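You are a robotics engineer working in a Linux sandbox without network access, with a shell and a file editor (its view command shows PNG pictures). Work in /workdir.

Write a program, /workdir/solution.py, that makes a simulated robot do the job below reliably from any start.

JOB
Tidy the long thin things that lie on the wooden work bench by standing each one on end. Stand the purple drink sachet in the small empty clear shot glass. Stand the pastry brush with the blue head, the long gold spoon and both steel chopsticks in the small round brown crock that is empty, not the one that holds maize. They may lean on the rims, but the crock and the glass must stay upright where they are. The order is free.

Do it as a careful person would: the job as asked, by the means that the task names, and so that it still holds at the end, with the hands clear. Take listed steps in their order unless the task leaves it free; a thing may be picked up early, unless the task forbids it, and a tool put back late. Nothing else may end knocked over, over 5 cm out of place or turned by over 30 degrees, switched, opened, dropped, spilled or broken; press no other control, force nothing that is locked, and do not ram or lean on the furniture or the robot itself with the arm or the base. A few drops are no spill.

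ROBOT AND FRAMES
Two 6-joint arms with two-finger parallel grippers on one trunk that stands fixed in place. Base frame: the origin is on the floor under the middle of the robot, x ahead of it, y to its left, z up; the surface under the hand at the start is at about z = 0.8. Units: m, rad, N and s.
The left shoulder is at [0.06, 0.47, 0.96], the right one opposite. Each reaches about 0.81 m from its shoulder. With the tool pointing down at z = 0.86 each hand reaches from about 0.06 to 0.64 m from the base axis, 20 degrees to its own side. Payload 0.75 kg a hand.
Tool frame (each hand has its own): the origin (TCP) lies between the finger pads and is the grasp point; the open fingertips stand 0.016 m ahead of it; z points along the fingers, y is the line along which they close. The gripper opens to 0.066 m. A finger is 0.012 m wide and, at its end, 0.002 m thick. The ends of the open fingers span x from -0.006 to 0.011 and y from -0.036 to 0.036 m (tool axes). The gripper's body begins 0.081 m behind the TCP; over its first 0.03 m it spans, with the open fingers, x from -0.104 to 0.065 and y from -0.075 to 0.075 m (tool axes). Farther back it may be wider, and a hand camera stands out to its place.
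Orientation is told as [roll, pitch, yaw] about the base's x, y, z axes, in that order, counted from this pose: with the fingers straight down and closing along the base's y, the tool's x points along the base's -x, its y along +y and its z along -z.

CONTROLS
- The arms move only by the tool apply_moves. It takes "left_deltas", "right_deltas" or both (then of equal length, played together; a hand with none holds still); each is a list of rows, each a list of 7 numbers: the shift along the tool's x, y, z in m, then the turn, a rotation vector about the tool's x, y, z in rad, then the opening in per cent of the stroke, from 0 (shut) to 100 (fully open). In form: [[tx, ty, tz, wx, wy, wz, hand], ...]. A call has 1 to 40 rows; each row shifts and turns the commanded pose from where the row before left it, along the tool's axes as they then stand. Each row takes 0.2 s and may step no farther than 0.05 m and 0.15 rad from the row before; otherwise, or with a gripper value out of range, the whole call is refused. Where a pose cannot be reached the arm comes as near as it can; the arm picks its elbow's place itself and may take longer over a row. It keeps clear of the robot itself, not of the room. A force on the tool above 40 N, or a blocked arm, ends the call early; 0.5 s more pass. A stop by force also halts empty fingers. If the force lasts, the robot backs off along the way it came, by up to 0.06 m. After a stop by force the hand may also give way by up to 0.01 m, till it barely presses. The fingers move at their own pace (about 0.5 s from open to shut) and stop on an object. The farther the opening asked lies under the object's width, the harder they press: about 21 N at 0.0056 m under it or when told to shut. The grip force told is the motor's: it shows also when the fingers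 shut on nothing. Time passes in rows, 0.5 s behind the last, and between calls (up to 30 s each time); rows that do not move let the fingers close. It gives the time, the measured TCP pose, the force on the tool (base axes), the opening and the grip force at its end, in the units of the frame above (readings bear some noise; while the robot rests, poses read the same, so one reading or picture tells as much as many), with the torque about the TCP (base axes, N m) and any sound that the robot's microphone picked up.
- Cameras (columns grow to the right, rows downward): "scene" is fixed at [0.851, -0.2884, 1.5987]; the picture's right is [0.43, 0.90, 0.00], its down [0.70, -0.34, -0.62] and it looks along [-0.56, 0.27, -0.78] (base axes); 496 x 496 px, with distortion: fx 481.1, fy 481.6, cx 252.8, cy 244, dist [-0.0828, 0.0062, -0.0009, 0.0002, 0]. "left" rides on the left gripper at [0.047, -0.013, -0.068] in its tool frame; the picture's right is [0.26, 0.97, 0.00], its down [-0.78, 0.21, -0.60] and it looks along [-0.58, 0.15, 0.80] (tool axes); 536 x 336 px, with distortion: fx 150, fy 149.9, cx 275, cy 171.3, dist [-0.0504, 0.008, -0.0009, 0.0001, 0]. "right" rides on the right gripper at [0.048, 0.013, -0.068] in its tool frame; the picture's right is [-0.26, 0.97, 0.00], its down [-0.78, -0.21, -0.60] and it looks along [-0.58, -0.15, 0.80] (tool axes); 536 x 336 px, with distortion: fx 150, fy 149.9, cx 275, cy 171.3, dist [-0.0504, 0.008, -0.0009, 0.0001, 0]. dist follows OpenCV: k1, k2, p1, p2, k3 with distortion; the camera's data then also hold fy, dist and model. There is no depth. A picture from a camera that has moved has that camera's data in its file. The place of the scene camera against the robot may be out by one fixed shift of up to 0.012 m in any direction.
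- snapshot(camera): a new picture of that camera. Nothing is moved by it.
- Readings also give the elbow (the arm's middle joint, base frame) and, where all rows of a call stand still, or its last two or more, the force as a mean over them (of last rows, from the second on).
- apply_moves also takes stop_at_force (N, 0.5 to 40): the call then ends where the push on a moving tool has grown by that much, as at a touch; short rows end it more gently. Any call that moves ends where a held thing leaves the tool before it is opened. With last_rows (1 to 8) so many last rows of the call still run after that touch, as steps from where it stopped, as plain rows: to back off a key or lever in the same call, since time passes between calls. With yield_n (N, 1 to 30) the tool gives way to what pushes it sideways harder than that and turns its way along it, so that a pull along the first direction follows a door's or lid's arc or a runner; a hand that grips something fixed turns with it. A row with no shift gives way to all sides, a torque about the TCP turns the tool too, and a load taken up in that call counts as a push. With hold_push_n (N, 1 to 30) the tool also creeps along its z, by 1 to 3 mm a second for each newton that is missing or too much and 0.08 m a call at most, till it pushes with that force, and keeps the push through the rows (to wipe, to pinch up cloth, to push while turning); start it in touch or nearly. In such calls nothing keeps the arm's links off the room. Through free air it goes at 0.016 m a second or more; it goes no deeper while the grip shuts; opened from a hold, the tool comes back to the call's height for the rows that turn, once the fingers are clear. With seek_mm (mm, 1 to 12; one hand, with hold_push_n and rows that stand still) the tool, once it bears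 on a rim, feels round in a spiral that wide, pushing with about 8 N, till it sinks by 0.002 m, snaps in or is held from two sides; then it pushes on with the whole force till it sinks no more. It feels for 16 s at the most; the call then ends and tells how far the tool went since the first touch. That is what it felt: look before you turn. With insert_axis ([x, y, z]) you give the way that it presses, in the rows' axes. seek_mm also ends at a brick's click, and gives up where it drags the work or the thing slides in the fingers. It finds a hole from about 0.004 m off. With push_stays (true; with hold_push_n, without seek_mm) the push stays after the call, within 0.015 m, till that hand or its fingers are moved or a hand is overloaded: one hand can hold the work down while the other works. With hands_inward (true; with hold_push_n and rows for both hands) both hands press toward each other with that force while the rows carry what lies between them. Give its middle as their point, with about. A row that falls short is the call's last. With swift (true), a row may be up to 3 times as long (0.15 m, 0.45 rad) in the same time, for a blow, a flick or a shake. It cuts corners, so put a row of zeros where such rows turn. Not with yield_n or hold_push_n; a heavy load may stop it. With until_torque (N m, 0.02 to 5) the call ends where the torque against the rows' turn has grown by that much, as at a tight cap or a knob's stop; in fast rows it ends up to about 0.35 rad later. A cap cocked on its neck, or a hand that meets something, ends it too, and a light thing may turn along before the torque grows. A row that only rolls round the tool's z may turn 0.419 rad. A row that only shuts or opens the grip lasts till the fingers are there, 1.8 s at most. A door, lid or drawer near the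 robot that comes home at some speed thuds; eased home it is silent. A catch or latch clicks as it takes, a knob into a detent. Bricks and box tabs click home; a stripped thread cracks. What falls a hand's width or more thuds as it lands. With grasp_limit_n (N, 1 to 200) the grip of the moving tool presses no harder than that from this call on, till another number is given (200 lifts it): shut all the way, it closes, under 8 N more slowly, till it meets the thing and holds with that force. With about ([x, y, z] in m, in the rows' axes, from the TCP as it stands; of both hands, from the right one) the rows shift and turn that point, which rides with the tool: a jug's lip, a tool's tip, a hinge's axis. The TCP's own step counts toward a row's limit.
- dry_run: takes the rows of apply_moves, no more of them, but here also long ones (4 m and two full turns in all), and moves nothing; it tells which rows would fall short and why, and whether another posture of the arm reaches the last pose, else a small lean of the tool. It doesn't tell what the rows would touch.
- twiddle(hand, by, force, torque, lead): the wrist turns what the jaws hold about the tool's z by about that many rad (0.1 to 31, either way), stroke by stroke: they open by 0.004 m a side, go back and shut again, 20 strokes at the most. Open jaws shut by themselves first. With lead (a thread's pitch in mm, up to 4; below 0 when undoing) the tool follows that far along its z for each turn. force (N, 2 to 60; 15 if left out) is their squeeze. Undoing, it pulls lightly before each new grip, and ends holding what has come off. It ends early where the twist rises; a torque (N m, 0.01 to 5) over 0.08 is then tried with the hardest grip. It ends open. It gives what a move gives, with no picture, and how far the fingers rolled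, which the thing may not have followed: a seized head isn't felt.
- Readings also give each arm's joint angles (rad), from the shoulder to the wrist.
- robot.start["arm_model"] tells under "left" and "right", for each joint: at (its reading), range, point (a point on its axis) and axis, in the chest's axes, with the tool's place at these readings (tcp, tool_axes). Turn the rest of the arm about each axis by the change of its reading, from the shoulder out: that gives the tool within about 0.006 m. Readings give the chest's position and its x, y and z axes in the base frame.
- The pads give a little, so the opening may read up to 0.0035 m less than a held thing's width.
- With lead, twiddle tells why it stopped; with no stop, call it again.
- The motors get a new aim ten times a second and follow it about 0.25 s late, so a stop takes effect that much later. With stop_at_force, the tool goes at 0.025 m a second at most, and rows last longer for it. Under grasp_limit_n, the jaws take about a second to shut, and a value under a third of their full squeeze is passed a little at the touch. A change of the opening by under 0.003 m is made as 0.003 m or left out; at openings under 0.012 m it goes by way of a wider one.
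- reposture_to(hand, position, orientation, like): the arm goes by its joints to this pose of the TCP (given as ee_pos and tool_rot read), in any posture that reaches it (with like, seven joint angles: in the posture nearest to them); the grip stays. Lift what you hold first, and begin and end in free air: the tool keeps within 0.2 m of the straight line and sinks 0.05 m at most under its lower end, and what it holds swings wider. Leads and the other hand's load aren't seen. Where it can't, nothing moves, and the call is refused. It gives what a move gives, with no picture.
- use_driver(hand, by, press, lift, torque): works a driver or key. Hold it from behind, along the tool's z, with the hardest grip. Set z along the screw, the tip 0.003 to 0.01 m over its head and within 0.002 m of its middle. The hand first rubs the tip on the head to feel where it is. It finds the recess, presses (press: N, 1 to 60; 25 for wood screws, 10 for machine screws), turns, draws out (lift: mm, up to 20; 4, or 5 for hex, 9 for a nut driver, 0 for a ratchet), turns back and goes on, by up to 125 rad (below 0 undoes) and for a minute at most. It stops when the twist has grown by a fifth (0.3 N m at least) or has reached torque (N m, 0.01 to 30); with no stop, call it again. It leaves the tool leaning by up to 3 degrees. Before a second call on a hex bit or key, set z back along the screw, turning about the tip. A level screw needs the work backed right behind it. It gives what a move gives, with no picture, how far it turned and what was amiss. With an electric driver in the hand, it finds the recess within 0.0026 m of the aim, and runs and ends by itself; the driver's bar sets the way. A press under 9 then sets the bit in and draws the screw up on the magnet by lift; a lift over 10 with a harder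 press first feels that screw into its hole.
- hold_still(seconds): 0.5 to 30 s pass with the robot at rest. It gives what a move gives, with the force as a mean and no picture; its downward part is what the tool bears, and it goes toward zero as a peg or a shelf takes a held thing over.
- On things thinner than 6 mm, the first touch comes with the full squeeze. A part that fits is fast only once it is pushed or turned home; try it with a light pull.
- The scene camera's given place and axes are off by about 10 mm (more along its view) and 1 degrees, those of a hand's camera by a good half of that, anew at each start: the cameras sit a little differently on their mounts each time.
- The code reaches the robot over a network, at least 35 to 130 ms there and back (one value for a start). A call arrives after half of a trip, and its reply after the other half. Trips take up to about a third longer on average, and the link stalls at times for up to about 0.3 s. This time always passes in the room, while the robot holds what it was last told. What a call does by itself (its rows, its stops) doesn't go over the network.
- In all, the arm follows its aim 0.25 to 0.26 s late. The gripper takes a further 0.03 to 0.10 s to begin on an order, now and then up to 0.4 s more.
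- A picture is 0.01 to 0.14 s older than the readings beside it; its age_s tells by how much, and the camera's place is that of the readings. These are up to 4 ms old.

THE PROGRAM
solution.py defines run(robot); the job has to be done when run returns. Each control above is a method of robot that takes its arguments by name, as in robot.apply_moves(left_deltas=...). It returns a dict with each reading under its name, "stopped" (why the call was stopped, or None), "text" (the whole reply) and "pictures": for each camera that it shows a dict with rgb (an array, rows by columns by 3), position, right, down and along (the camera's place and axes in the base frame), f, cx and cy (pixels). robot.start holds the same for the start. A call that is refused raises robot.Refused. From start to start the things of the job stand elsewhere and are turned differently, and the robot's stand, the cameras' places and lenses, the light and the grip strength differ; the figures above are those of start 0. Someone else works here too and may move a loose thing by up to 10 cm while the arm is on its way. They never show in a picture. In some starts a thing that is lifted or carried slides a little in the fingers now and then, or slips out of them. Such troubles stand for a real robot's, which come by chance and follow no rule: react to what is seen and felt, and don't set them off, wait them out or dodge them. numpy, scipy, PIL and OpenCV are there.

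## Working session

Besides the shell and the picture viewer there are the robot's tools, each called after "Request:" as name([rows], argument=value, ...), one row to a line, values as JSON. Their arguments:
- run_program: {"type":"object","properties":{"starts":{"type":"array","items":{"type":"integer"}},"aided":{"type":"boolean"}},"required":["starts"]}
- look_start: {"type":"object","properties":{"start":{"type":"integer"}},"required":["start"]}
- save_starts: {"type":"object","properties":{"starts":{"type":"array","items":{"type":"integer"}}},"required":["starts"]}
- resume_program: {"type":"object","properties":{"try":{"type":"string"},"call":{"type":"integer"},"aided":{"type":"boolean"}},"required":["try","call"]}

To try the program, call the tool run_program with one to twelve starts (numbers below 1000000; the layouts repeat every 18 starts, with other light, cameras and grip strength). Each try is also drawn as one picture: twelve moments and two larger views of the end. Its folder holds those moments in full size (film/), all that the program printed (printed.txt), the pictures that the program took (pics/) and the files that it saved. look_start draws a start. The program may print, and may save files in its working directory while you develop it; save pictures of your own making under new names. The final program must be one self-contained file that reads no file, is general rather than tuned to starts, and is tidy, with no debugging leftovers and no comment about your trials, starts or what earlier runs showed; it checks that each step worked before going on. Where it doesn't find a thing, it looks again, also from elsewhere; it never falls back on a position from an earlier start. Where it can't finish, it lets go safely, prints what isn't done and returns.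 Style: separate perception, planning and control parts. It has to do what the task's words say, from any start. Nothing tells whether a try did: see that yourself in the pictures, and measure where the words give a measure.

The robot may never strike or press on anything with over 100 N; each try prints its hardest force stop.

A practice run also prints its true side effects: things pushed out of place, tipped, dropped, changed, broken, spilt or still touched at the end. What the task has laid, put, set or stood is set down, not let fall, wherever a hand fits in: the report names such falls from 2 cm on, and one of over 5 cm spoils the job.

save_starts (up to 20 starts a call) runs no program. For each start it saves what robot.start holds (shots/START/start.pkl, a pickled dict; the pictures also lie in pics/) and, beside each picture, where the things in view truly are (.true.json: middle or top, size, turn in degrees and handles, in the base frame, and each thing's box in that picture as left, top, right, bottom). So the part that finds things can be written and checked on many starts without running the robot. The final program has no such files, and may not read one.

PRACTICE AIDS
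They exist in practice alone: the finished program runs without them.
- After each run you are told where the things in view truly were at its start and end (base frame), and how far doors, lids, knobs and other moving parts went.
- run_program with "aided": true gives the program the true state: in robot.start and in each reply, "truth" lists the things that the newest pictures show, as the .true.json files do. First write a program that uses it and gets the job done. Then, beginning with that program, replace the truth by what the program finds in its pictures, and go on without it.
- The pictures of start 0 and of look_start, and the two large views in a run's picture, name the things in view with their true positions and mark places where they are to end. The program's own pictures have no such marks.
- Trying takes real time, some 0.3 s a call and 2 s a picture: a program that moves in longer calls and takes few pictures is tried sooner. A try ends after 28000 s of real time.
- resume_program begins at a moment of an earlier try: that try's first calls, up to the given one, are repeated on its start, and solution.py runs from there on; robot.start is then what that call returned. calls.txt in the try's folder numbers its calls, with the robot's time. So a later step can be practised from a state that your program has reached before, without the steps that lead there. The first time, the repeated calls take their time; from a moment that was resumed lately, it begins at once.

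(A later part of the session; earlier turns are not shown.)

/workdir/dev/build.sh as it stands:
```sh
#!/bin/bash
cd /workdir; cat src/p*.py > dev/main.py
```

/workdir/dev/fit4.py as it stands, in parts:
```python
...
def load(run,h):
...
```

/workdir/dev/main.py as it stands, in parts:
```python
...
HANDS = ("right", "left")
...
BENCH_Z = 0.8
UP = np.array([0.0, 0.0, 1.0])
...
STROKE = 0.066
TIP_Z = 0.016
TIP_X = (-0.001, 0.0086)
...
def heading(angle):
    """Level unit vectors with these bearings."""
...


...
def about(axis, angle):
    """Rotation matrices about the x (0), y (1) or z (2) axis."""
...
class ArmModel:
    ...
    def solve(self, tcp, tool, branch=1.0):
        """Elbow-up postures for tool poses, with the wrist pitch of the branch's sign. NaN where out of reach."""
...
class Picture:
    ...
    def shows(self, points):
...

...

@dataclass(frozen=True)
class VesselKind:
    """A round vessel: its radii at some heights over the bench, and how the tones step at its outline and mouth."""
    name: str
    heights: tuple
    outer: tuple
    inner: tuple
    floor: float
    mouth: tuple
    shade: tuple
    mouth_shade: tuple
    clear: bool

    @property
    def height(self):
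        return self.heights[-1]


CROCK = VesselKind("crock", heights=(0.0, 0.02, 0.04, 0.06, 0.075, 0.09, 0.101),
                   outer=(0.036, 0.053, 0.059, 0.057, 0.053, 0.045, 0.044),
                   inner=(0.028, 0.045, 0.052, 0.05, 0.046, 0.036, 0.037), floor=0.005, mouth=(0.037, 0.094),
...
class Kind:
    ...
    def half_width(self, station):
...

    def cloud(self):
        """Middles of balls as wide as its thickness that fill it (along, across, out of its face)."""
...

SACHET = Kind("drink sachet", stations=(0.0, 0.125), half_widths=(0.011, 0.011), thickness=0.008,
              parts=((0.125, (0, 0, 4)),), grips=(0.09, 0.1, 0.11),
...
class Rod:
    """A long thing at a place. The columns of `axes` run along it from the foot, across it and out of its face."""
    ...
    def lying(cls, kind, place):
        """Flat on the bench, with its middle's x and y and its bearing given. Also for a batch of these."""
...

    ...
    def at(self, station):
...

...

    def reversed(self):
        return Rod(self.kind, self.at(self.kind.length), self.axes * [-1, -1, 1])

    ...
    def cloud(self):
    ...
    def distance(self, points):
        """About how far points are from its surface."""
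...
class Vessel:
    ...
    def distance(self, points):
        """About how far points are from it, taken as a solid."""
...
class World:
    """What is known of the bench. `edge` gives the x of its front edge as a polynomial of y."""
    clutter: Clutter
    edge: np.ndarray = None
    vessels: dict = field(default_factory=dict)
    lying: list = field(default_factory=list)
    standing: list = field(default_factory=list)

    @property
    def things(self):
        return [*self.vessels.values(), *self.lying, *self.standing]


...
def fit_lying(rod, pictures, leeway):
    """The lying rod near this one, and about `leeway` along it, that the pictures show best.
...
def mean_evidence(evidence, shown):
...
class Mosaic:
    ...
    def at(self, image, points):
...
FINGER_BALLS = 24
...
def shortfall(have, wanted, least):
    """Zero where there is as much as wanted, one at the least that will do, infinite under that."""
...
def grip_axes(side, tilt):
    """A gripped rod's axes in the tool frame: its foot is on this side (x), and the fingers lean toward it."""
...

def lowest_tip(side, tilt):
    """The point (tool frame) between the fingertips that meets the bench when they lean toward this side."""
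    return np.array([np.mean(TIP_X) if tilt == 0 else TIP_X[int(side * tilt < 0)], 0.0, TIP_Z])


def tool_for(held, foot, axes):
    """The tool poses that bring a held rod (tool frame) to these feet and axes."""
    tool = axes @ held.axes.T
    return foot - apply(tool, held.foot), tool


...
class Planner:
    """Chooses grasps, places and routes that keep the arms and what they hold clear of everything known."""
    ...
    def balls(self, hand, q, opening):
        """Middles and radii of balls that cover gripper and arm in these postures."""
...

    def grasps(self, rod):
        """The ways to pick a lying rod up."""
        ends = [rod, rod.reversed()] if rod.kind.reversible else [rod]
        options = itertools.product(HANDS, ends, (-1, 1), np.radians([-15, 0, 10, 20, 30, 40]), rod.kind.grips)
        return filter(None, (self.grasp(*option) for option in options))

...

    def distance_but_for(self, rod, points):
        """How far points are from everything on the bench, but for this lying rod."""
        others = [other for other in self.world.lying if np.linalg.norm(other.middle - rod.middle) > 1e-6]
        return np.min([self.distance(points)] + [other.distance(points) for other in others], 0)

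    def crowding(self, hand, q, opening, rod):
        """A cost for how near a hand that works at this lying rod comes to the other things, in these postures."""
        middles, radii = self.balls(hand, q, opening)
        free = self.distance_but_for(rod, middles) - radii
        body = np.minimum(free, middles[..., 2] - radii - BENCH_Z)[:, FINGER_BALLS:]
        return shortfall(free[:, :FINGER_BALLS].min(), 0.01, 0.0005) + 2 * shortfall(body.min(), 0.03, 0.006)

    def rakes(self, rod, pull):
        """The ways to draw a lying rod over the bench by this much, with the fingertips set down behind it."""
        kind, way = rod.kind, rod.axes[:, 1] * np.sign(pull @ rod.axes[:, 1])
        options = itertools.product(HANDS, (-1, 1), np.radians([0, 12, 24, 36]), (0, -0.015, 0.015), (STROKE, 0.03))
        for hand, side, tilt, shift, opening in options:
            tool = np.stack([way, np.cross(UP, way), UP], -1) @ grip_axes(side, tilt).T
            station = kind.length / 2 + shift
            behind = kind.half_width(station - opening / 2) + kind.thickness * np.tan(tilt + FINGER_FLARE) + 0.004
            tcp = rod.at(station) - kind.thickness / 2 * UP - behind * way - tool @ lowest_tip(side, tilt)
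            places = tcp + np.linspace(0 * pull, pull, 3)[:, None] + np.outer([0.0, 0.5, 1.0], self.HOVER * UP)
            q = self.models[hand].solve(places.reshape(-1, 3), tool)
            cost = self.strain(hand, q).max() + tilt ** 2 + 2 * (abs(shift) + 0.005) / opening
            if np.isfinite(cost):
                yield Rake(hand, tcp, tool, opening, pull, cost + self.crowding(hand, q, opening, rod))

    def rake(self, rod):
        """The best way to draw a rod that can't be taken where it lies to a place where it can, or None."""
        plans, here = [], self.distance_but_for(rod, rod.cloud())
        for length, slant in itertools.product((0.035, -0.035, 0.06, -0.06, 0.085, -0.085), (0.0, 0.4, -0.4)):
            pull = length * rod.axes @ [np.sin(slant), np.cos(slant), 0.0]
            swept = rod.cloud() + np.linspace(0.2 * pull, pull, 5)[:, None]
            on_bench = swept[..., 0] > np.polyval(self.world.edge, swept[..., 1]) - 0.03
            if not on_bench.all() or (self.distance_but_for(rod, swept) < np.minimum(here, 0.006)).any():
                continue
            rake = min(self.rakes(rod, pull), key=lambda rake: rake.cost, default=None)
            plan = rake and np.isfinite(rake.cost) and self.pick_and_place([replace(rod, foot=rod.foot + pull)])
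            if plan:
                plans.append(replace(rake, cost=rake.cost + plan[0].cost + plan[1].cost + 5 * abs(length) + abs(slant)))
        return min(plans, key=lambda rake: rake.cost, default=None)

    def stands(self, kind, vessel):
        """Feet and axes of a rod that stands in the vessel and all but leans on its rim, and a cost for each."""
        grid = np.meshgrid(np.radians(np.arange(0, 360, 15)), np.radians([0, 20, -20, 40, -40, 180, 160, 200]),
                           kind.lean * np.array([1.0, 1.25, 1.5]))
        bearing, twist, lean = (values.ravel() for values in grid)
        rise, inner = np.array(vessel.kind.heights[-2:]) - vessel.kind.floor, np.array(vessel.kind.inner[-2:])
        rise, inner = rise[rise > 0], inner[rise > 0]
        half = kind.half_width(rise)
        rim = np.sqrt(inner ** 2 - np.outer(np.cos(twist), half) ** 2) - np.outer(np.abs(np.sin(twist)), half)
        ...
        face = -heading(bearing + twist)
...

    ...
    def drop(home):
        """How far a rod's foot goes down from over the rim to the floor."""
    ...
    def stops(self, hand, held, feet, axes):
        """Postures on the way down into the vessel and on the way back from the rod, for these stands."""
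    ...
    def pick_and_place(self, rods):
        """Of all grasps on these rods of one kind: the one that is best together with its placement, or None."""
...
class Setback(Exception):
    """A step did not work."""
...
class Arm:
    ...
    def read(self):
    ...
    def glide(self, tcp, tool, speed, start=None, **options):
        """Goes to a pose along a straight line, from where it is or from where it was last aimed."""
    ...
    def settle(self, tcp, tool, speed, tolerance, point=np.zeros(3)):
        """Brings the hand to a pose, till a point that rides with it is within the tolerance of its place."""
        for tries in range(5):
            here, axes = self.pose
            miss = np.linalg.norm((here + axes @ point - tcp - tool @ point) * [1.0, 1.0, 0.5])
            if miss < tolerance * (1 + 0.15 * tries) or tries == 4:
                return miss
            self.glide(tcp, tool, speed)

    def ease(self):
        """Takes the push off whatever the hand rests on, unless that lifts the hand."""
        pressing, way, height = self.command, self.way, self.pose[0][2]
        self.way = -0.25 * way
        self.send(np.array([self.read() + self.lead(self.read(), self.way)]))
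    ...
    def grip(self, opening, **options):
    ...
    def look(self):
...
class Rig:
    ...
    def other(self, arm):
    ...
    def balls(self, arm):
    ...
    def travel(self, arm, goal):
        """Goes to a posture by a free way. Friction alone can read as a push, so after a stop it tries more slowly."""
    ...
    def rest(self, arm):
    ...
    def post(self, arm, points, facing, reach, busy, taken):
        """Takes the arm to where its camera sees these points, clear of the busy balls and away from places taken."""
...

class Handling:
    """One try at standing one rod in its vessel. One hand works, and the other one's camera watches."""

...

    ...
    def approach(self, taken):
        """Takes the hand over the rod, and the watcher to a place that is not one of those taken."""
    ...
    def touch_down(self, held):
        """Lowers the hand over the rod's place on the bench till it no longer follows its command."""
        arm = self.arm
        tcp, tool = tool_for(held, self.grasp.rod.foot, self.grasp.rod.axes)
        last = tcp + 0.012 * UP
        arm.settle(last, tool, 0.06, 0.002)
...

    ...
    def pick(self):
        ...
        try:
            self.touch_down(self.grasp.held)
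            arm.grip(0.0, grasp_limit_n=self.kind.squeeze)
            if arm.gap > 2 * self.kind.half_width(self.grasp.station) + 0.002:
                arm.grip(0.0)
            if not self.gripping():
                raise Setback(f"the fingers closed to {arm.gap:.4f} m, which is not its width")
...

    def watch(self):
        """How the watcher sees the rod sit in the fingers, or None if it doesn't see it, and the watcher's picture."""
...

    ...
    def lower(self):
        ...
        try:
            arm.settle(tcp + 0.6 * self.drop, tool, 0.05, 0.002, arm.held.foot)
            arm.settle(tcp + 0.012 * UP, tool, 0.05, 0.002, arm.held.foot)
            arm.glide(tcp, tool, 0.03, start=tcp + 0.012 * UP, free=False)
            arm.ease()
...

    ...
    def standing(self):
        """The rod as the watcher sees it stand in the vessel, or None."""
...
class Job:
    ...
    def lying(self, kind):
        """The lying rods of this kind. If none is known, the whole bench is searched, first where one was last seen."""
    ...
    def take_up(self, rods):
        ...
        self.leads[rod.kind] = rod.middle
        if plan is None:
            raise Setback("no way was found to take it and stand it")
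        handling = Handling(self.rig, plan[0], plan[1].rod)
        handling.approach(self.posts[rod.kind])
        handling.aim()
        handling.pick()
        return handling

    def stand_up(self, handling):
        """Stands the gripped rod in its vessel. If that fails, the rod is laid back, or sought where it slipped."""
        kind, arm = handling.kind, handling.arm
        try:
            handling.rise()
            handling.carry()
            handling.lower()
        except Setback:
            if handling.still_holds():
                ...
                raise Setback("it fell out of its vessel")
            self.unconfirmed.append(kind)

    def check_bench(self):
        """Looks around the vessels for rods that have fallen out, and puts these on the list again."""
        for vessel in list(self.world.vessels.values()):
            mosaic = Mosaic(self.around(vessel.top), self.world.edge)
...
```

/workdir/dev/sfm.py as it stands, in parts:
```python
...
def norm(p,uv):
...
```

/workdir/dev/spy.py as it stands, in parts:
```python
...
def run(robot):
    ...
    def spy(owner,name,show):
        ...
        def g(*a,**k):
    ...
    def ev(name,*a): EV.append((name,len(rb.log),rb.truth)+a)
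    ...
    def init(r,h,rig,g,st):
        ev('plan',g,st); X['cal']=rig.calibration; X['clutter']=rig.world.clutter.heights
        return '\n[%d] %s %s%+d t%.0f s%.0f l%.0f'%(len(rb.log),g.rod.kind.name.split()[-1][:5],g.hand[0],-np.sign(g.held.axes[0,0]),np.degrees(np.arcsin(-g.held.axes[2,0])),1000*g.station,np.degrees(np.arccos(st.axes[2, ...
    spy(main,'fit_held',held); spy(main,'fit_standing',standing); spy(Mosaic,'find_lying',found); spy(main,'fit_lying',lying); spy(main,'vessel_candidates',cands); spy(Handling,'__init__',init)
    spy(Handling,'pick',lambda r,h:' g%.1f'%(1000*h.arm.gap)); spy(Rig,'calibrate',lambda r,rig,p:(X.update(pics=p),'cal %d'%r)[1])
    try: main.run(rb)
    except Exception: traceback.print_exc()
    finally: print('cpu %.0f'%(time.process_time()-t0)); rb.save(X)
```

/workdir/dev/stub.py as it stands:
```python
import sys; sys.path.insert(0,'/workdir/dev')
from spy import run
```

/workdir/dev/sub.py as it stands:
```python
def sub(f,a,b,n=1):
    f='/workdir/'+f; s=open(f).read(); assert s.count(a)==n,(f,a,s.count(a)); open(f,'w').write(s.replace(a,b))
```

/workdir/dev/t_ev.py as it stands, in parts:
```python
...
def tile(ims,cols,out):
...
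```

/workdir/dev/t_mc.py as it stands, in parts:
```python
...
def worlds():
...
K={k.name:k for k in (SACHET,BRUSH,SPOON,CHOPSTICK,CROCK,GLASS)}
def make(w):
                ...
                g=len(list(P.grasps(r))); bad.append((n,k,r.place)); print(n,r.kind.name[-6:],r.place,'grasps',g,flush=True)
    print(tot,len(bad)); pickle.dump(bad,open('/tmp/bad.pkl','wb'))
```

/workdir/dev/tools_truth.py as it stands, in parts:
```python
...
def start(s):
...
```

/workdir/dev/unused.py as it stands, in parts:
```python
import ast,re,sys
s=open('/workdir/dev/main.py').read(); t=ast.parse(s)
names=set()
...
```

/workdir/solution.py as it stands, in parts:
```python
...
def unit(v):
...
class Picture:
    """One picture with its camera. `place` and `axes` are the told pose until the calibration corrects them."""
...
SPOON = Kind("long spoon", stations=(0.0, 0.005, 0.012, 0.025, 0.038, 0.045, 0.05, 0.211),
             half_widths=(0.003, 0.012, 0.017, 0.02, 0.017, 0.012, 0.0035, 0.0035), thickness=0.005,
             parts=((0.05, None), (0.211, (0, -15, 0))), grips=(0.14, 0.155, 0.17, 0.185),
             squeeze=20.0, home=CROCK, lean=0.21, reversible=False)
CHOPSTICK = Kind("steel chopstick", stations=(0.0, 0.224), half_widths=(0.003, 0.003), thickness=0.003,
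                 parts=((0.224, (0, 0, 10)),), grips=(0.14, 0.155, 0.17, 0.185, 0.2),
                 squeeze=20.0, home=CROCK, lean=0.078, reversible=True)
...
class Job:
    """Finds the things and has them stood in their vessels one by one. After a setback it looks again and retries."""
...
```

View /workdir/pics/b.png

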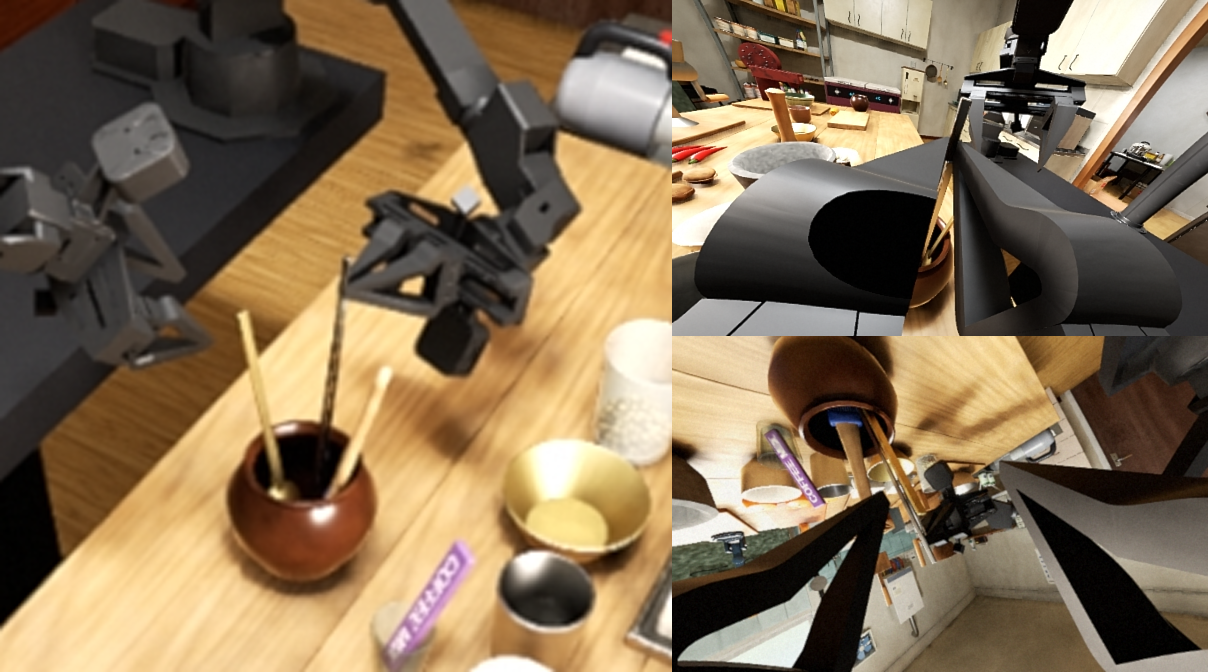

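```bash
cd /workdir; cat > /tmp/e.py <<'E'
import sys; sys.path.insert(0,'/workdir/dev')
from sub import sub
f='src/p5_plan.py'
s=open('/workdir/'+f).read()
a=s.index('def lowest_tip'); b=s.index('def tool_for'); s=s[:a]+s[b:]
a=s.index('@dataclass\nclass Grasp'); b=s.index('@dataclass\nclass Placement')
s=s[:a]+'''@dataclass
class Grasp:
    """A way to take a lying rod. `held` is the rod in the tool frame, and `roll` the hand's lean to the rod's side."""
    hand: str
    rod: Rod
    held: Rod
    station: float
    roll: float
    opening: float
    posture: np.ndarray = None
    cost: float = 0.0

    @property
    def pose(self):
        """The tool's pose as the fingertips meet the bench."""
        lift = self.opening / 2 * abs(np.sin(self.roll))
        return tool_for(self.held, self.rod.foot + lift * UP, self.rod.axes @ about(0, self.roll))


'''+s[b:]
a=s.index('    def grasps(self'); b=s.index('    def stands(self')
s=s[:a]+'''    def distance_but_for(self, rod, points):
        """How far points are from everything on the bench, but for this lying rod."""
        others = [other for other in self.world.lying if np.linalg.norm(other.middle - rod.middle) > 1e-6]
        return np.min([self.distance(points)] + [other.distance(points) for other in others], 0)

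    def crowding(self, hand, q, opening, rod):
        """A cost for how near a hand that works at this lying rod comes to the other things, in these postures."""
        middles, radii = self.balls(hand, q, opening)
        free = self.distance_but_for(rod, middles) - radii
        body = np.minimum(free, middles[..., 2] - radii - BENCH_Z)[:, FINGER_BALLS:]
        return shortfall(free[:, :FINGER_BALLS].min(), 0.01, 0.0005) + 2 * shortfall(body.min(), 0.03, 0.006)

    def grasp(self, hand, rod, side, tilt, station, roll=0.0):
        """The grasp with these choices and the best opening, or None if the arm has no reach or no room for it."""
        kind, axes = rod.kind, grip_axes(side, tilt)
        corner = np.mean(TIP_X) if tilt == 0 else TIP_X[int(side * tilt < 0)]
        held = Rod(kind, [corner, 0.0, TIP_Z] + axes @ [-station, 0.0, kind.thickness / 2], axes)
        gaps = np.array([0.005] if roll else [0.005, 0.008, 0.012])
        openings = 2 * (kind.half_width(station) + gaps)
        grasp = Grasp(hand, rod, held, station, roll, openings[0])
        tcp, tool = grasp.pose
        q = self.models[hand].solve(tcp + np.outer([0.0, 0.5 * self.HOVER, 1.3 * self.HOVER], UP), tool)
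        cost = self.strain(hand, q).max() + 0.3 * tilt ** 2 + 30 * (station - kind.grips[0]) ** 2 + 5 * abs(roll)
        if not np.isfinite(cost):
            return None
        costs = cost + 0.5 * shortfall(gaps, 0.012, 0.004) + [self.crowding(hand, q, each, rod) for each in openings]
        grasp = replace(grasp, opening=openings[costs.argmin()], posture=q[0], cost=costs.min())
        return grasp if np.isfinite(grasp.cost) else None

    def grasps(self, rod):
        """The ways to pick a lying rod up so that it can be stood."""
        ends = [rod, rod.reversed()] if rod.kind.reversible else [rod]
        options = itertools.product(HANDS, ends, (-1, 1), np.radians([-15, 0, 10, 20, 30, 40]), rod.kind.grips)
        return filter(None, itertools.starmap(self.grasp, options))

    def pinches(self, rod):
        """The ways to take hold of a lying rod anywhere along it, the better first."""
        tilts, stations = np.radians([-40, -25, -12, 0, 12, 25, 40]), np.linspace(0.012, rod.kind.length - 0.012, 9)
        options = itertools.product(HANDS, [rod], (-1, 1), tilts, stations, (0.0, 0.2, -0.2))
        return sorted(filter(None, itertools.starmap(self.grasp, options)), key=lambda grasp: grasp.cost)

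    def shift_cost(self, pinch, pull):
        """A cost for taking a rod this way and moving it by this pull just over the bench."""
        rod, (tcp, tool), way = pinch.rod, pinch.pose, np.linspace(0.2 * pull, pull, 5)
        swept = rod.cloud() + way[:, None]
        room = np.minimum(self.distance_but_for(rod, rod.cloud()), 0.006)
        overhang = np.polyval(self.world.edge, swept[..., 1]) - swept[..., 0]
        q = self.models[pinch.hand].solve(tcp + np.vstack([way, pull + self.HOVER * UP]), tool)
        strain = self.strain(pinch.hand, q).max()
        if not np.isfinite(strain) or overhang.max() > 0.02 or (self.distance_but_for(rod, swept) < room).any():
            return np.inf
        return pinch.cost + strain + self.crowding(pinch.hand, q, pinch.opening, rod)

    def shift(self, rod):
        """For a rod that can't be stood from where it lies: a pinch and a pull to a place where it can, or None."""
        pinches, best, best_cost = self.pinches(rod)[:12], None, np.inf
        for pull in np.multiply.outer([0.05, 0.09], heading(np.arange(12) * np.pi / 6)).reshape(-1, 3):
            costs = [self.shift_cost(pinch, pull) for pinch in pinches]
            plan = min(costs, default=np.inf) < best_cost and self.pick_and_place([rod.shifted(pull)])
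            if plan and (cost := min(costs) + plan[0].cost + plan[1].cost) < best_cost:
                best, best_cost = (pinches[np.argmin(costs)], pull), cost
        return best

'''+s[b:]
open('/workdir/'+f,'w').write(s)
sub('src/p3_world.py','''    def reversed(self):''','''    def shifted(self, shift):
        return Rod(self.kind, self.foot + shift, self.axes)

    def reversed(self):''')

f='src/p7_job.py'
s=open('/workdir/'+f).read()
a=s.index('class Handling'); b=s.index('    def watch(self')
s=s[:a]+'''class Picking:
    """One hand takes one lying rod."""

    UNMOVED = 0.3

    def __init__(self, rig, grasp):
        self.rig, self.planner, self.grasp, self.kind = rig, rig.planner, grasp, grasp.rod.kind
        self.arm = rig.arms[grasp.hand]

    def hover(self):
        """Takes the open hand over the rod."""
        arm, (tcp, tool) = self.arm, self.grasp.pose
        self.rig.rest(self.rig.other(arm))
        arm.opening = STROKE
        self.rig.travel(arm, arm.model.solve(tcp + self.planner.HOVER * UP, tool))

    def aim(self):
        """Makes sure that the rod still lies under the hand, and corrects the grasp by what the hand's camera shows."""
        rod, evidence, shown = fit_lying(self.grasp.rod, [self.arm.look()], 0.0)
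        if mean_evidence(evidence, shown) < self.UNMOVED:
            raise Setback("it no longer lies where it was seen")
        self.grasp = replace(self.grasp, rod=rod)

    def touch_down(self):
        """Lowers the hand over the rod's place on the bench till it no longer follows its command.

        A hand that leans sideways keeps its light push, for it has to sink as the fingers close.
        """
        arm, (tcp, tool) = self.arm, self.grasp.pose
        last = tcp + 0.012 * UP
        arm.settle(last, tool, 0.06, 0.002)
        for height in (0.001, -0.002, -0.004, -0.006):
            arm.glide(tcp + height * UP, tool, 0.03, start=last, free=False)
            last = tcp + height * UP
            if height < 0 and arm.pose[0][2] - last[2] > 0.0018:
                break
        if not self.grasp.roll:
            arm.ease()

    def rise(self, height=Planner.HOVER):
        tcp, tool = self.arm.pose
        self.arm.glide(tcp + height * UP, tool, 0.05)

    def gripping(self):
        """Whether the fingers stand about as far apart as the rod is wide."""
        width = 2 * self.kind.half_width(self.grasp.station)
        return max(0.002, width - 0.007) < self.arm.gap < width + 0.004

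    def still_holds(self):
        """Whether the rod is still there when the fingers have had the time to close."""
        with suppress(Setback):
            self.arm.grip(0.0)
        return self.gripping()

    def pick(self):
        arm = self.arm
        arm.opening = self.grasp.opening
        try:
            self.touch_down()
            arm.grip(0.0, grasp_limit_n=self.kind.squeeze)
            if arm.gap > 2 * self.kind.half_width(self.grasp.station) + 0.002:
                arm.grip(0.0)
            if not self.gripping():
                raise Setback(f"the fingers closed to {arm.gap:.4f} m, which is not its width")
        except Setback:
            self.leave()
            raise
        arm.held = self.grasp.held

    def leave(self):
        """Leaves the rod lying on the bench."""
        self.arm.held = None
        self.arm.grip(self.grasp.opening)
        self.rise()

    def shift(self, pull):
        """Takes the rod, carries it by this pull just over the bench, and lays it down."""
        self.hover()
        self.aim()
        self.pick()
        self.grasp = replace(self.grasp, rod=self.grasp.rod.shifted(pull))
        try:
            self.rise(0.008)
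            self.touch_down()
        finally:
            self.leave()


class Handling(Picking):
    """One try at standing one rod in its vessel. One hand works, and the other one's camera watches."""

    SEEN = 0.25

    def __init__(self, rig, grasp, stand):
        super().__init__(rig, grasp)
        self.stand, self.watcher = stand, rig.other(self.arm)
        self.vessel = rig.world.vessels[self.kind.home]
        self.drop = self.planner.drop(self.kind.home) * UP
        self.background = None

    def post_watcher(self, taken):
        """Takes the watcher to a place, not one of those taken, from which it sees the rod come over the vessel."""
        arm, stand = self.arm, self.stand
        postures = np.vstack([arm.posture, self.planner.stops(arm.hand, self.grasp.held, stand.foot, stand.axes)])
        middles, radii = self.planner.balls(arm.hand, postures, 0.04)
        line = stand.at(np.linspace(0.0, self.kind.length, 10)) + self.drop
        busy = np.vstack([*middles, line]), np.r_[np.tile(radii, len(postures)), np.zeros(len(line))]
        self.rig.post(self.watcher, np.vstack([self.vessel.top, line[:6:2]]), stand.axes[:, 1], 0.19, busy, taken)

    def take(self, posts_taken):
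        """Grips the rod, and has the watcher take its picture of the vessel without it."""
        self.hover()
        self.post_watcher(posts_taken)
        self.aim()
        self.pick()
        self.background = self.watcher.look()

'''+s[b:]
open('/workdir/'+f,'w').write(s)
sub(f,'''            arm.settle(tcp + 0.6 * self.drop, tool, 0.05, 0.002, arm.held.foot)
            arm.settle(tcp + 0.012 * UP, tool, 0.05, 0.002, arm.held.foot)
''','''            for height in (0.6 * self.drop, 0.012 * UP):
                if not arm.settle(tcp + height, tool, 0.05, 0.002, arm.held.foot):
                    self.rig.world.standing.append(self.stand)
                    raise Setback("something is in its way down")
''')
sub(f,'''        arm = self.arm
        tcp, tool = tool_for(self.grasp.held, self.grasp.rod.foot, self.grasp.rod.axes)
        for _ in range(3):''','''        arm, (tcp, tool) = self.arm, self.grasp.pose
        for _ in range(3):''')
sub(f,'''                self.touch_down(self.grasp.held)
                arm.held = None
                arm.grip(self.grasp.opening)
                return self.rise()
''','''                self.touch_down()
                return self.leave()
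''')
sub(f,'''        if plan is None:
            raise Setback("no way was found to take it and stand it")
        handling = Handling(self.rig, plan[0], plan[1].rod)
        handling.approach(self.posts[rod.kind])
        handling.aim()
        handling.pick()
        return handling
''','''        if plan is None:
            self.bring_out(rod)
            raise Setback("it was hemmed in, and had to be laid elsewhere first")
        handling = Handling(self.rig, plan[0], plan[1].rod)
        handling.take(self.posts[rod.kind])
        return handling

    def bring_out(self, rod):
        """Moves a rod to where a hand can take it and stand it."""
        plan = self.rig.planner.shift(rod)
        if plan is None:
            raise Setback("no way was found to take it and stand it")
        pinch, pull = plan
        Picking(self.rig, pinch).shift(pull)
        self.leads[rod.kind] = rod.middle + pull
''')
sub(f,'''            self.unconfirmed.append(kind)

    def check_bench''','''            self.unconfirmed.append(kind)
        elif standing.distance(handling.stand.at(kind.length)) > 0.02:
            self.world.standing.append(handling.stand)

    def check_bench''')
f='src/p6_ctl.py'
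sub(f,'''        """Brings the hand to a pose, till a point that rides with it is within the tolerance of its place."""
        for tries in range(5):
            here, axes = self.pose
            miss = np.linalg.norm((here + axes @ point - tcp - tool @ point) * [1.0, 1.0, 0.5])
            if miss < tolerance * (1 + 0.15 * tries) or tries == 4:
                return miss
            self.glide(tcp, tool, speed)
''','''        """Brings the hand to a pose, till a point that rides with it is within the tolerance of its place.

        Tells whether it got near, which it doesn't where something holds it up.
        """
        for tries in range(5):
            here, axes = self.pose
            miss = np.linalg.norm((here + axes @ point - tcp - tool @ point) * [1.0, 1.0, 0.5])
            near = miss < 0.008
            if miss < tolerance * (1 + 0.15 * tries) or tries >= (4 if near else 2):
                return near
            self.glide(tcp, tool, speed)
''')
sub('src/p3_world.py','''    """What is known of the bench. `edge` gives the x of its front edge as a polynomial of y."""''','''    """What is known of the bench. `edge` gives the x of its front edge as a polynomial of y.

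    `standing` holds the poses in which rods stand in the vessels, or may stand, and which the hands keep clear of.
    """''')
E
python /tmp/e.py; sh dev/build.sh; awk 'length($0) > 120 {print FILENAME": "FNR": "$0}' dev/main.py; python dev/unused.py; cd dev; cat > t_mc3.py <<'E'
from t_mc import *
ws=worlds(); bad=pickle.load(open('/tmp/bad.pkl','rb'))+[(5,'drink sachet',np.array([.593,-.087,1.38]))]
ok=0
for n,name,place in bad:
    W,P=make(ws[n]); r=Rod.lying(K[name],place); W.lying=W.lying[1+[x.kind for x in W.lying].index(r.kind):]; t0=time.time()
    k=P.shift(r); ok+=bool(k); g=k and k[0]
    print(n,name[-6:],place,k and (g.hand[0],'s%d t%.0f r%.1f st%.3f'%(-np.sign(g.held.axes[0,0]),np.degrees(np.arcsin(-g.held.axes[2,0])),g.roll,g.station),k[1][:2],'%.2f'%g.cost),'%.1fs'%(time.time()-t0),flush=True)
print(ok,len(bad))
E
python t_mc3.py
```

```text
0 sachet [ 0.561 -0.141  0.049] None 0.2s
0 sachet [ 0.507 -0.144  0.061] ('r', 's-1 t12 r0.2 st0.050', array([-0.078, -0.045]), '3.16') 0.8s
0 sachet [ 0.545 -0.144  0.07 ] ('r', 's-1 t12 r0.2 st0.012', array([-0.078, -0.045]), '3.21') 0.5s
0 sachet [ 0.483 -0.145  0.08 ] ('r', 's-1 t12 r0.2 st0.062', array([-0.025, -0.043]), '2.47') 0.5s
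0 sachet [ 0.509 -0.142  0.034] ('r', 's-1 t12 r0.2 st0.050', array([-0.078, -0.045]), '3.60') 0.7s
0 sachet [ 0.5   -0.147  0.028] ('r', 's-1 t12 r0.2 st0.050', array([-0.078, -0.045]), '2.26') 0.8s
0 sachet [ 0.552 -0.153  0.059] ('r', 's-1 t0 r0.2 st0.012', array([-0.078, -0.045]), '2.40') 0.6s
0 sachet [ 0.499 -0.16   0.176] ('r', 's1 t-12 r0.2 st0.088', array([-0.043, -0.025]), '2.06') 0.7s
0 sachet [ 0.564 -0.141 -0.004] None 0.2s
1 sachet [ 0.468 -0.128  0.336] None 0.2s
1 sachet [ 0.527 -0.146  0.293] ('r', 's1 t-12 r0.2 st0.062', array([-0.025, -0.043]), '3.10') 1.1s
1 sachet [ 0.51  -0.139  0.318] ('r', 's1 t0 r0.2 st0.050', array([-0.078, -0.045]), '3.70') 0.6s
1 sachet [ 0.508 -0.13   0.3  ] None 0.2s
1 sachet [ 0.54  -0.146  0.308] ('r', 's1 t-12 r0.2 st0.037', array([-0.078, -0.045]), '2.77') 0.8s
1 sachet [ 0.486 -0.132  0.293] None 0.2s
1 sachet [ 0.512 -0.139  0.293] ('r', 's1 t0 r0.2 st0.050', array([-0.078, -0.045]), '3.57') 0.6s
3 sachet [ 0.534 -0.2    2.519] ('r', 's1 t0 r-0.2 st0.113', array([-0.043, -0.025]), '1.45') 1.3s
8 sachet [ 0.551 -0.071  2.954] ('r', 's-1 t40 r0.0 st0.025', array([-0.  , -0.05]), '1.18') 0.9s
8 sachet [ 0.498 -0.066  3.061] ('r', 's-1 t12 r-0.2 st0.025', array([-0.078, -0.045]), '1.80') 1.5s
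8 sachet [ 0.491 -0.059  2.991] ('r', 's-1 t12 r-0.2 st0.012', array([-0.078, -0.045]), '1.95') 1.2s
8 sachet [ 0.521 -0.066  3.057] ('r', 's-1 t25 r-0.2 st0.012', array([-0.078, -0.045]), '1.78') 1.6s
8 sachet [ 0.492 -0.049  3.027] ('r', 's-1 t12 r-0.2 st0.012', array([-0.045, -0.078]), '2.35') 1.2s
12  brush [ 0.513 -0.402  0.882] ('r', 's1 t-25 r0.0 st0.103', array([-0.09,  0.  ]), '0.10') 1.4s
12  brush [ 0.528 -0.338  0.924] ('r', 's1 t-40 r0.0 st0.057', array([-0.09,  0.  ]), '0.38') 1.2s
12  brush [ 0.509 -0.377  0.89 ] ('r', 's1 t-12 r0.0 st0.057', array([-0.078,  0.045]), '0.22') 1.4s
12  brush [ 0.521 -0.349  0.875] ('r', 's1 t-12 r0.0 st0.035', array([-0.078,  0.045]), '0.35') 1.2s
12  brush [ 0.508 -0.423  0.926] ('r', 's1 t-25 r0.0 st0.126', array([-0.09,  0.  ]), '0.06') 1.3s
12  brush [ 0.51  -0.333  0.926] ('r', 's1 t-12 r0.0 st0.035', array([-0.09,  0.  ]), '0.35') 1.1s
12  brush [ 0.52  -0.391  0.893] ('r', 's1 t-25 r0.0 st0.080', array([-0.09,  0.  ]), '0.16') 1.4s
12  brush [ 0.518 -0.328  0.842] ('r', 's1 t-12 r0.0 st0.035', array([-0.09,  0.  ]), '0.35') 1.1s
14 sachet [ 0.536 -0.17   2.167] ('r', 's-1 t25 r-0.2 st0.025', array([-0.078, -0.045]), '1.59') 1.4s
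15  brush [ 0.473 -0.48  -2.326] ('r', 's1 t-12 r0.2 st0.126', array([-0.045,  0.078]), '1.54') 1.2s
15  brush [ 0.487 -0.473 -2.4  ] ('r', 's-1 t12 r0.2 st0.080', array([-0.045,  0.078]), '1.82') 1.1s
15  brush [ 0.491 -0.471 -2.385] ('r', 's1 t-12 r0.2 st0.148', array([-0.045,  0.078]), '1.64') 1.1s
15  brush [ 0.441 -0.486 -2.419] ('r', 's1 t-12 r0.0 st0.080', array([-0.045,  0.078]), '1.47') 1.4s
15  spoon [ 0.534  0.38  -1.592] ('l', 's-1 t-12 r0.2 st0.129', array([-0.05,  0.  ]), '1.40') 3.0s
17 sachet [ 0.556 -0.142  0.002] None 0.2s
5 sachet [ 0.593 -0.087  1.38 ] ('r', 's1 t-12 r-0.2 st0.012', array([-0.09,  0.  ]), '3.06') 0.8s
32 38
```

```bash
cd /workdir; cat > dev/rec.py <<'E'
import pickle,time
KEEP=('drink sachet','pastry brush','long spoon','steel chopstick','small crock','small glass')
class Rec:
    """Dev proxy: logs every call and reply."""
    def __init__(s,robot): s.r=robot; s.start=robot.start; s.Refused=robot.Refused; s.log=[]; s.truth=robot.start.get('truth'); s.last=robot.start
    def __getattr__(s,name):
        f=getattr(s.r,name)
        def call(**k):
            try: r=f(**k)
            except s.Refused as e: s.log.append((name,k,{'refused':str(e)})); raise
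            d={q:v for q,v in r.items() if q not in('pictures',)}
            if d.get('truth'): s.truth=d['truth']=[t for t in d['truth'] if t['name'] in KEEP]
            s.log.append((name,k,d))
            if 'left_ee_pos' in r: s.last=r
            return r
        return call
    def save(s,extra=None): pickle.dump((dict(s.start),s.log,extra),open('log.pkl','wb'))
E
cat > /tmp/e.py <<'E'
import sys; sys.path.insert(0,'/workdir/dev')
from sub import sub
sub('dev/spy.py','''    try: main.run(rb)
''','''    Picture.__getstate__=lambda p:{k:v for k,v in p.__dict__.items() if k!='tones'}
    def settle(r,arm,tcp,tool,speed,tol,point=np.zeros(3)):
        here,axes=arm.pose; m=(here+axes@point-tcp-tool@point); ev('settle',m,bool(np.any(point)))
        if np.linalg.norm(m*[1,1,.5])>.005: return ' miss%s'%np.round(1000*m)
    spy(Arm,'settle',settle)
    import json; opts=json.load(open('/workdir/dev/opts.json'))
    if opts.get('shift'):
        done=set(); take=Job.take_up; pin=Planner.pinches
        def take_up(job,rods):
            if rods[0].kind in done or rods[0].kind==CHOPSTICK: return take(job,rods)
            done.add(rods[0].kind); P=job.rig.planner
            def once(r): del P.pick_and_place
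            P.pick_and_place=once
            return take(job,rods)
        Job.take_up=take_up; rng=np.random.default_rng()
        def pinches(P,rod):
            roll=rng.random()<.7; st=rng.uniform(0,rod.kind.length*.7) if rod.kind!=SPOON else .12
            return sorted([g for g in pin(P,rod) if bool(g.roll)==roll],key=lambda g:g.cost+100*abs(g.station-st))[:6]
        Planner.pinches=pinches
    spy(Planner,'shift',lambda r,P,rod:r and (ev('shift',r),'\\n[%d] shift %s %+d t%.0f r%.1f s%.0f %s'%(len(rb.log),rod.kind.name[-5:],-np.sign(r[0].held.axes[0,0]),np.degrees(np.arcsin(-r[0].held.axes[2,0])),r[0].roll,1000*r[0].station,np.round(r[1][:2]*1000)))[1])
    try: main.run(rb)
''')
sub('dev/spy.py',"spy(Handling,'pick'","spy(Picking,'pick'")
sub('dev/spy.py',"s%.0f l%.0f'%(len","s%.0f l%.0f b%.0f w%.0f'%(len")
sub('dev/spy.py',"1000*g.station,np.degrees(np.arccos(st.axes[2,0])))","1000*g.station,np.degrees(np.arccos(st.axes[2,0])),np.degrees(np.arctan2(st.axes[1,0],st.axes[0,0])),np.degrees(np.arccos(np.clip(-unit(st.axes[:2,2])@unit(st.axes[:2,0]),-1,1))))")
E
python /tmp/e.py; echo '{"shift":1}' > dev/opts.json; cp dev/stub.py solution.py; python -c "import sys; sys.path.insert(0,'dev'); import spy"
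```

```text
(no output)
```

Request:
run_program(starts=[293,296,297,302], aided=true)

```text
start 293: the program ran to its end; ended at 718 s after 340 calls; force stops 0; side effects: none; picture: runs/016_start293/film.png
truly, at the start (base frame, m): drink sachet middle [0.516, -0.102, 0.804], turned -105.0 degrees; shot top [0.628, 0.072, 0.808], turned -92.0 degrees; pastry brush middle [0.49, -0.256, 0.806], turned -17.0 degrees; long spoon middle [0.413, 0.423, 0.802], turned 116.0 degrees; steel chopstick middle [0.5, -0.18, 0.802], turned -180.0 degrees; steel chopstick middle [0.444, 0.271, 0.802], turned -12.0 degrees; small crock middle [0.495, 0.146, 0.851], turned -103.0 degrees; small glass middle [0.628, 0.071, 0.828], turned -92.0 degrees; soybean measuring cup middle [0.685, 0.32, 0.85], turned -90.0 degrees; rice wine bowl middle [0.68, 0.192, 0.823], turned 90.0 degrees
truly, at the end (base frame, m): drink sachet middle [0.603, -0.086, 0.804], turned -103.0 degrees; shot top [0.628, 0.072, 0.808], turned -92.0 degrees; pastry brush middle [0.483, 0.114, 0.907], turned 70.0 degrees; crock top [0.495, 0.146, 0.805], turned -103.0 degrees; long spoon middle [0.501, 0.182, 0.903], turned -106.0 degrees; steel chopstick middle [0.462, 0.133, 0.917], turned -139.0 degrees; steel chopstick middle [0.53, 0.161, 0.904], turned 171.0 degrees
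truly, parts that move: hand vacuum power button slides from 0 (shut) to 2 (open) mm: -0 at the start, -0 to -0 on the way, -0 at the end
cal 1 cr0.48/0.13 gl0.19/0.12 sa0.58 br0.47 sp0.47 ch0.74 ch0.68
[45] shift achet -1 t-25 r0.0 s62 [-45.  78.] A0.04Setback with the drink sachet: it no longer lies where it was seen.
 sa0.53Setback with the drink sachet: no way was found to take it and stand it.
 sa0.54Setback with the drink sachet: no way was found to take it and stand it.
 sa0.52Setback with the drink sachet: no way was found to take it and stand it.

[65] shift brush +1 t12 r0.2 s57 [-43.  25.] A0.57 g36.0Setback with the pastry brush: it was hemmed in, and had to be laid elsewhere first.
 br0.47
[85] brush r+1 t0 s140 l9 b-105 w180 A0.62 g15.9Setback with the pastry brush: a move was stopped (stopped in row 4 (right hand): the held thing left the tool; the commanded pose is now the measured one).
 br0.55
[109] brush r+1 t0 s185 l9 b-105 w180 A0.68 g16.8Setback with the pastry brush: a move was stopped (stopped in row 5 (right hand): the held thing left the tool; the commanded pose is now the measured one).
 br0.50
[132] brush r+1 t0 s185 l9 b-105 w180 A0.68 g16.8 H0.75,2 H0.80,1 S0.71,13deg
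[154] shift spoon -1 t0 r-0.2 s129 [78. 45.] A0.63 g7.2Setback with the long spoon: it was hemmed in, and had to be laid elsewhere first.
 sp0.48
[175] spoon l-1 t20 s140 l12 b75 w180 A0.54 g6.9 H0.57,6 H0.61,6 H0.63,9 S0.70,20deg
[198] chops l-1 t10 s200 l4 b45 w40 A0.79 g4.5 H0.86,10 H0.81,9 H0.84,10 S0.76,32deg
[226] chops r-1 t0 s185 l4 b-165 w160 A0.74 g4.8 H0.66,0 H0.80,1 S0.76,5deg br0.16 sp0.13 ch0.17 sa0.53Setback with the drink sachet: no way was found to take it and stand it.
 sa0.56Setback with the drink sachet: no way was found to take it and stand it.
 sa0.49Setback with the drink sachet: no way was found to take it and stand it.
 sa0.50Setback with the drink sachet: no way was found to take it and stand it.
 br0.03 sp0.12 ch0.22 sa0.52Setback with the drink sachet: no way was found to take it and stand it.
 sa0.54Setback with the drink sachet: no way was found to take it and stand it.
 sa0.55Setback with the drink sachet: no way was found to take it and stand it.
 sa0.50Setback with the drink sachet: no way was found to take it and stand it.
 br0.04 sp0.11 ch0.22Not done: a drink sachet doesn't stand in the shot glass.
cpu 202

start 296: the program ran to its end; ended at 552 s after 254 calls; force stops 0; side effects: none; picture: runs/016_start296/film.png
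truly, at the start (base frame, m): drink sachet middle [0.518, -0.139, 0.804], turned 172.0 degrees; shot top [0.583, 0.01, 0.808], turned -8.0 degrees; pastry brush middle [0.483, -0.284, 0.806], turned 160.0 degrees; long spoon middle [0.502, 0.462, 0.802], turned 144.0 degrees; steel chopstick middle [0.488, -0.165, 0.802], turned 0.0 degrees; steel chopstick middle [0.51, 0.3, 0.802], turned -180.0 degrees; small crock middle [0.443, 0.029, 0.851], turned -128.0 degrees; small glass middle [0.584, 0.01, 0.828], turned -8.0 degrees; stone mortar middle [0.715, -0.17, 0.843], turned 90.0 degrees; tea cup middle [0.725, -0.03, 0.833], turned 90.0 degrees; steel cup middle [0.705, 0.06, 0.839], turned 90.0 degrees
truly, at the end (base frame, m): drink sachet middle [0.58, -0.006, 0.868], turned -101.0 degrees; shot top [0.583, 0.01, 0.808], turned -8.0 degrees; pastry brush middle [0.473, 0.041, 0.907], turned -161.0 degrees; crock top [0.443, 0.029, 0.805], turned -128.0 degrees; long spoon middle [0.436, -0.008, 0.906], turned 79.0 degrees; steel chopstick middle [0.413, 0.004, 0.908], turned 42.0 degrees; steel chopstick middle [0.436, 0.067, 0.916], turned 110.0 degrees
cal 1 cr0.51/0.12 gl0.33/0.13 sa0.52 br0.46 sp0.47 ch0.66 ch0.56
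[45] shift achet +1 t12 r-0.2 s62 [-43.  25.] A0.54 g20.3Setback with the drink sachet: it was hemmed in, and had to be laid elsewhere first.
 sa0.55
[65] sache r-1 t40 s110 l15 b-105 w180 A0.55 g19.8 H0.61,2 H0.60,2 S0.49,18deg
[86] shift brush -1 t0 r0.2 s126 [-43.  25.] A0.59 g15.9Setback with the pastry brush: it was hemmed in, and had to be laid elsewhere first.
 br0.42
[107] brush r-1 t20 s140 l9 b15 w0 A0.53 g16.1 H0.53,3 H0.71,2 S0.71,11deg
[131] shift spoon -1 t0 r0.2 s129 [-78.  45.] A0.61 g7.3Setback with the long spoon: it was hemmed in, and had to be laid elsewhere first.
 sp0.49
[151] spoon l-1 t30 s185 l12 b-105 w20 A0.54 g7.0 H0.71,0 H0.79,0 S0.74,15deg
[175] chops l+1 t10 s140 l4 b90 w160 A0.71 g4.7 H0.69,1 H0.68,4 S0.68,10deg
[199] chops r-1 t10 s140 l4 b180 w160 A0.69 g4.7 H0.75,1 H0.57,1 S0.64,23deg br0.04 sp0.35 sp0.15 ch0.29 ch0.12 sa0.16Done: each thing was seen to stand in its vessel.
cpu 108

start 297: the program ran to its end; ended at 475 s after 237 calls; force stops 0; side effects: none; picture: runs/016_start297/film.png
truly, at the start (base frame, m): drink sachet middle [0.496, -0.239, 0.804], turned 33.0 degrees; shot top [0.63, -0.138, 0.808], turned 99.0 degrees; pastry brush middle [0.504, -0.436, 0.806], turned -148.0 degrees; long spoon middle [0.464, 0.344, 0.802], turned -174.0 degrees; steel chopstick middle [0.503, -0.323, 0.802], turned -13.0 degrees; steel chopstick middle [0.445, 0.14, 0.802], turned 20.0 degrees; small crock middle [0.489, -0.022, 0.851], turned 41.0 degrees; small glass middle [0.63, -0.137, 0.828], turned 99.0 degrees; stone mortar middle [0.715, -0.27, 0.843], turned 90.0 degrees; garlic clove middle [0.654, -0.425, 0.81], turned 90.0 degrees; side dish plate middle [0.67, -0.425, 0.81], turned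 90.0 degrees; garlic clove middle [0.678, -0.425, 0.81], turned 90.0 degrees; tea cup middle [0.725, -0.13, 0.833], turned 90.0 degrees; wooden pestle middle [0.765, -0.385, 0.895], turned 90.0 degrees; steel cup middle [0.705, -0.04, 0.839], turned 90.0 degrees
truly, at the end (base frame, m): drink sachet middle [0.648, -0.138, 0.868], turned 0.0 degrees; shot top [0.632, -0.138, 0.808], turned 99.0 degrees; pastry brush middle [0.499, 0.008, 0.908], turned -106.0 degrees; crock top [0.489, -0.022, 0.805], turned 41.0 degrees; long spoon middle [0.515, -0.051, 0.906], turned 133.0 degrees; steel chopstick middle [0.477, -0.056, 0.916], turned 83.0 degrees; steel chopstick middle [0.45, -0.022, 0.916], turned -154.0 degrees
truly, parts that move: hand vacuum power button slides from 0 (shut) to 2 (open) mm: -0 at the start, -0 to -0 on the way, -0 at the end
cal 1 cr0.48/0.12 gl0.25/0.10 sa0.58 br0.45 sp0.48 ch0.70 ch0.65
[45] shift achet +1 t0 r0.2 s37 [-90.   0.] A0.45 g20.7Setback with the drink sachet: it was hemmed in, and had to be laid elsewhere first.
 sa0.47
[64] sache r+1 t10 s110 l15 b0 w0 A0.49 g19.7 H0.66,15 H0.64,14 H0.62,19 S0.69,18deg
[89] shift brush -1 t0 r0.2 s57 [-50.   0.] A0.53 g36.4Setback with the pastry brush: it was hemmed in, and had to be laid elsewhere first.
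 br0.45
[109] brush r-1 t20 s140 l9 b75 w0 A0.53 g16.0 H0.76,3 H0.75,3 H0.34,22 S0.31,15deg
[133] shift spoon -1 t0 r0.2 s129 [-25. -43.] A0.60 g7.1Setback with the long spoon: it was hemmed in, and had to be laid elsewhere first.
 sp0.43
[153] spoon l-1 t10 s185 l12 b-45 w20 A0.56 g6.8 H0.79,2 H0.72,0 S0.79,15deg
[176] chops r+1 t0 s140 l4 b-120 w160 A0.67 g4.8 H0.68,3 H0.60,3 H0.66,3 S0.67,8deg
[201] chops l+1 t0 s140 l4 b165 w160 A0.71 g4.8 H0.70,2 H0.61,4 S0.64,11deg br0.16 sp0.24 ch0.17 sa0.10Done: each thing was seen to stand in its vessel.
cpu 110

start 302: the program ran to its end; ended at 554 s after 266 calls; force stops 0; side effects: none; picture: runs/016_start302/film.png
truly, at the start (base frame, m): drink sachet middle [0.466, -0.197, 0.804], turned -55.0 degrees; shot top [0.578, -0.108, 0.808], turned -170.0 degrees; pastry brush middle [0.401, -0.421, 0.806], turned 39.0 degrees; long spoon middle [0.5, 0.359, 0.802], turned -9.0 degrees; steel chopstick middle [0.45, -0.28, 0.802], turned -180.0 degrees; steel chopstick middle [0.46, 0.117, 0.802], turned -44.0 degrees; small crock middle [0.453, -0.044, 0.851], turned -13.0 degrees; rice wine bowl middle [0.63, 0.092, 0.823], turned 90.0 degrees; small glass middle [0.577, -0.108, 0.828], turned -170.0 degrees; soybean measuring cup middle [0.635, 0.22, 0.85], turned -90.0 degrees; steel cup middle [0.655, -0.04, 0.839], turned 90.0 degrees; tea cup middle [0.675, -0.13, 0.833], turned 90.0 degrees; stone mortar middle [0.665, -0.27, 0.843], turned 90.0 degrees
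truly, at the end (base frame, m): drink sachet middle [0.585, -0.092, 0.867], turned 69.0 degrees; shot top [0.578, -0.108, 0.808], turned -170.0 degrees; pastry brush middle [0.484, -0.033, 0.907], turned -166.0 degrees; crock top [0.453, -0.044, 0.805], turned -13.0 degrees; long spoon middle [0.417, -0.038, 0.908], turned -4.0 degrees; steel chopstick middle [0.462, -0.007, 0.917], turned 78.0 degrees; steel chopstick middle [0.435, -0.01, 0.916], turned -84.0 degrees; garlic clove middle [0.604, -0.425, 0.81], turned 90.0 degrees; side dish plate middle [0.62, -0.425, 0.81], turned 90.0 degrees; hand vacuum middle [0.536, 0.75, 0.821], turned -180.0 degrees; garlic clove middle [0.628, -0.425, 0.81], turned 90.0 degrees
truly, parts that move: hand vacuum power button slides from 0 (shut) to 2 (open) mm: -0 at the start, -0 to -0 on the way, -0 at the end
cal 1 cr0.53/0.13 gl0.25/0.11 sa0.54 br0.51 sp0.46 ch0.73 ch0.69
[45] shift achet +1 t0 r-0.2 s37 [-90.   0.] A0.48 g21.1Setback with the drink sachet: it was hemmed in, and had to be laid elsewhere first.
 sa0.54
[65] sache r+1 t20 s110 l15 b75 w0 A0.52 g19.9 H0.54,4 H0.52,5 H0.67,7 S0.67,24deg
[88] shift brush -1 t0 r0.2 s80 [25. 43.] A0.57 g22.6Setback with the pastry brush: it was hemmed in, and had to be laid elsewhere first.
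 br0.46
[109] brush r+1 t0 s185 l9 b15 w0 A0.67 g16.8Setback with the pastry brush: a move was stopped (stopped in row 6 (right hand): the held thing left the tool; the commanded pose is now the measured one).
 br0.48
[132] brush r+1 t0 s185 l9 b15 w0 A0.66 g16.8 H0.63,0 H0.70,3 S0.76,13deg
[157] shift spoon +1 t0 r-0.2 s129 [-25. -43.] A0.66 g7.0Setback with the long spoon: it was hemmed in, and had to be laid elsewhere first.
 sp0.46
[176] spoon l-1 t10 s170 l12 b150 w180 A0.68 g7.0 H0.49,3 H0.57,3 H0.60,3 S0.61,13deg
[200] chops r+1 t0 s200 l4 b75 w0 A0.69 g4.7 H0.68,2 H0.72,5 S0.69,5deg
[223] chops l-1 t10 s200 l4 b120 w160 A0.81 g4.7 H0.62,1 H0.70,27 S0.58,9deg br0.09 sp0.20 ch0.26 sa0.39 sa0.11Done: each thing was seen to stand in its vessel.
cpu 120
```

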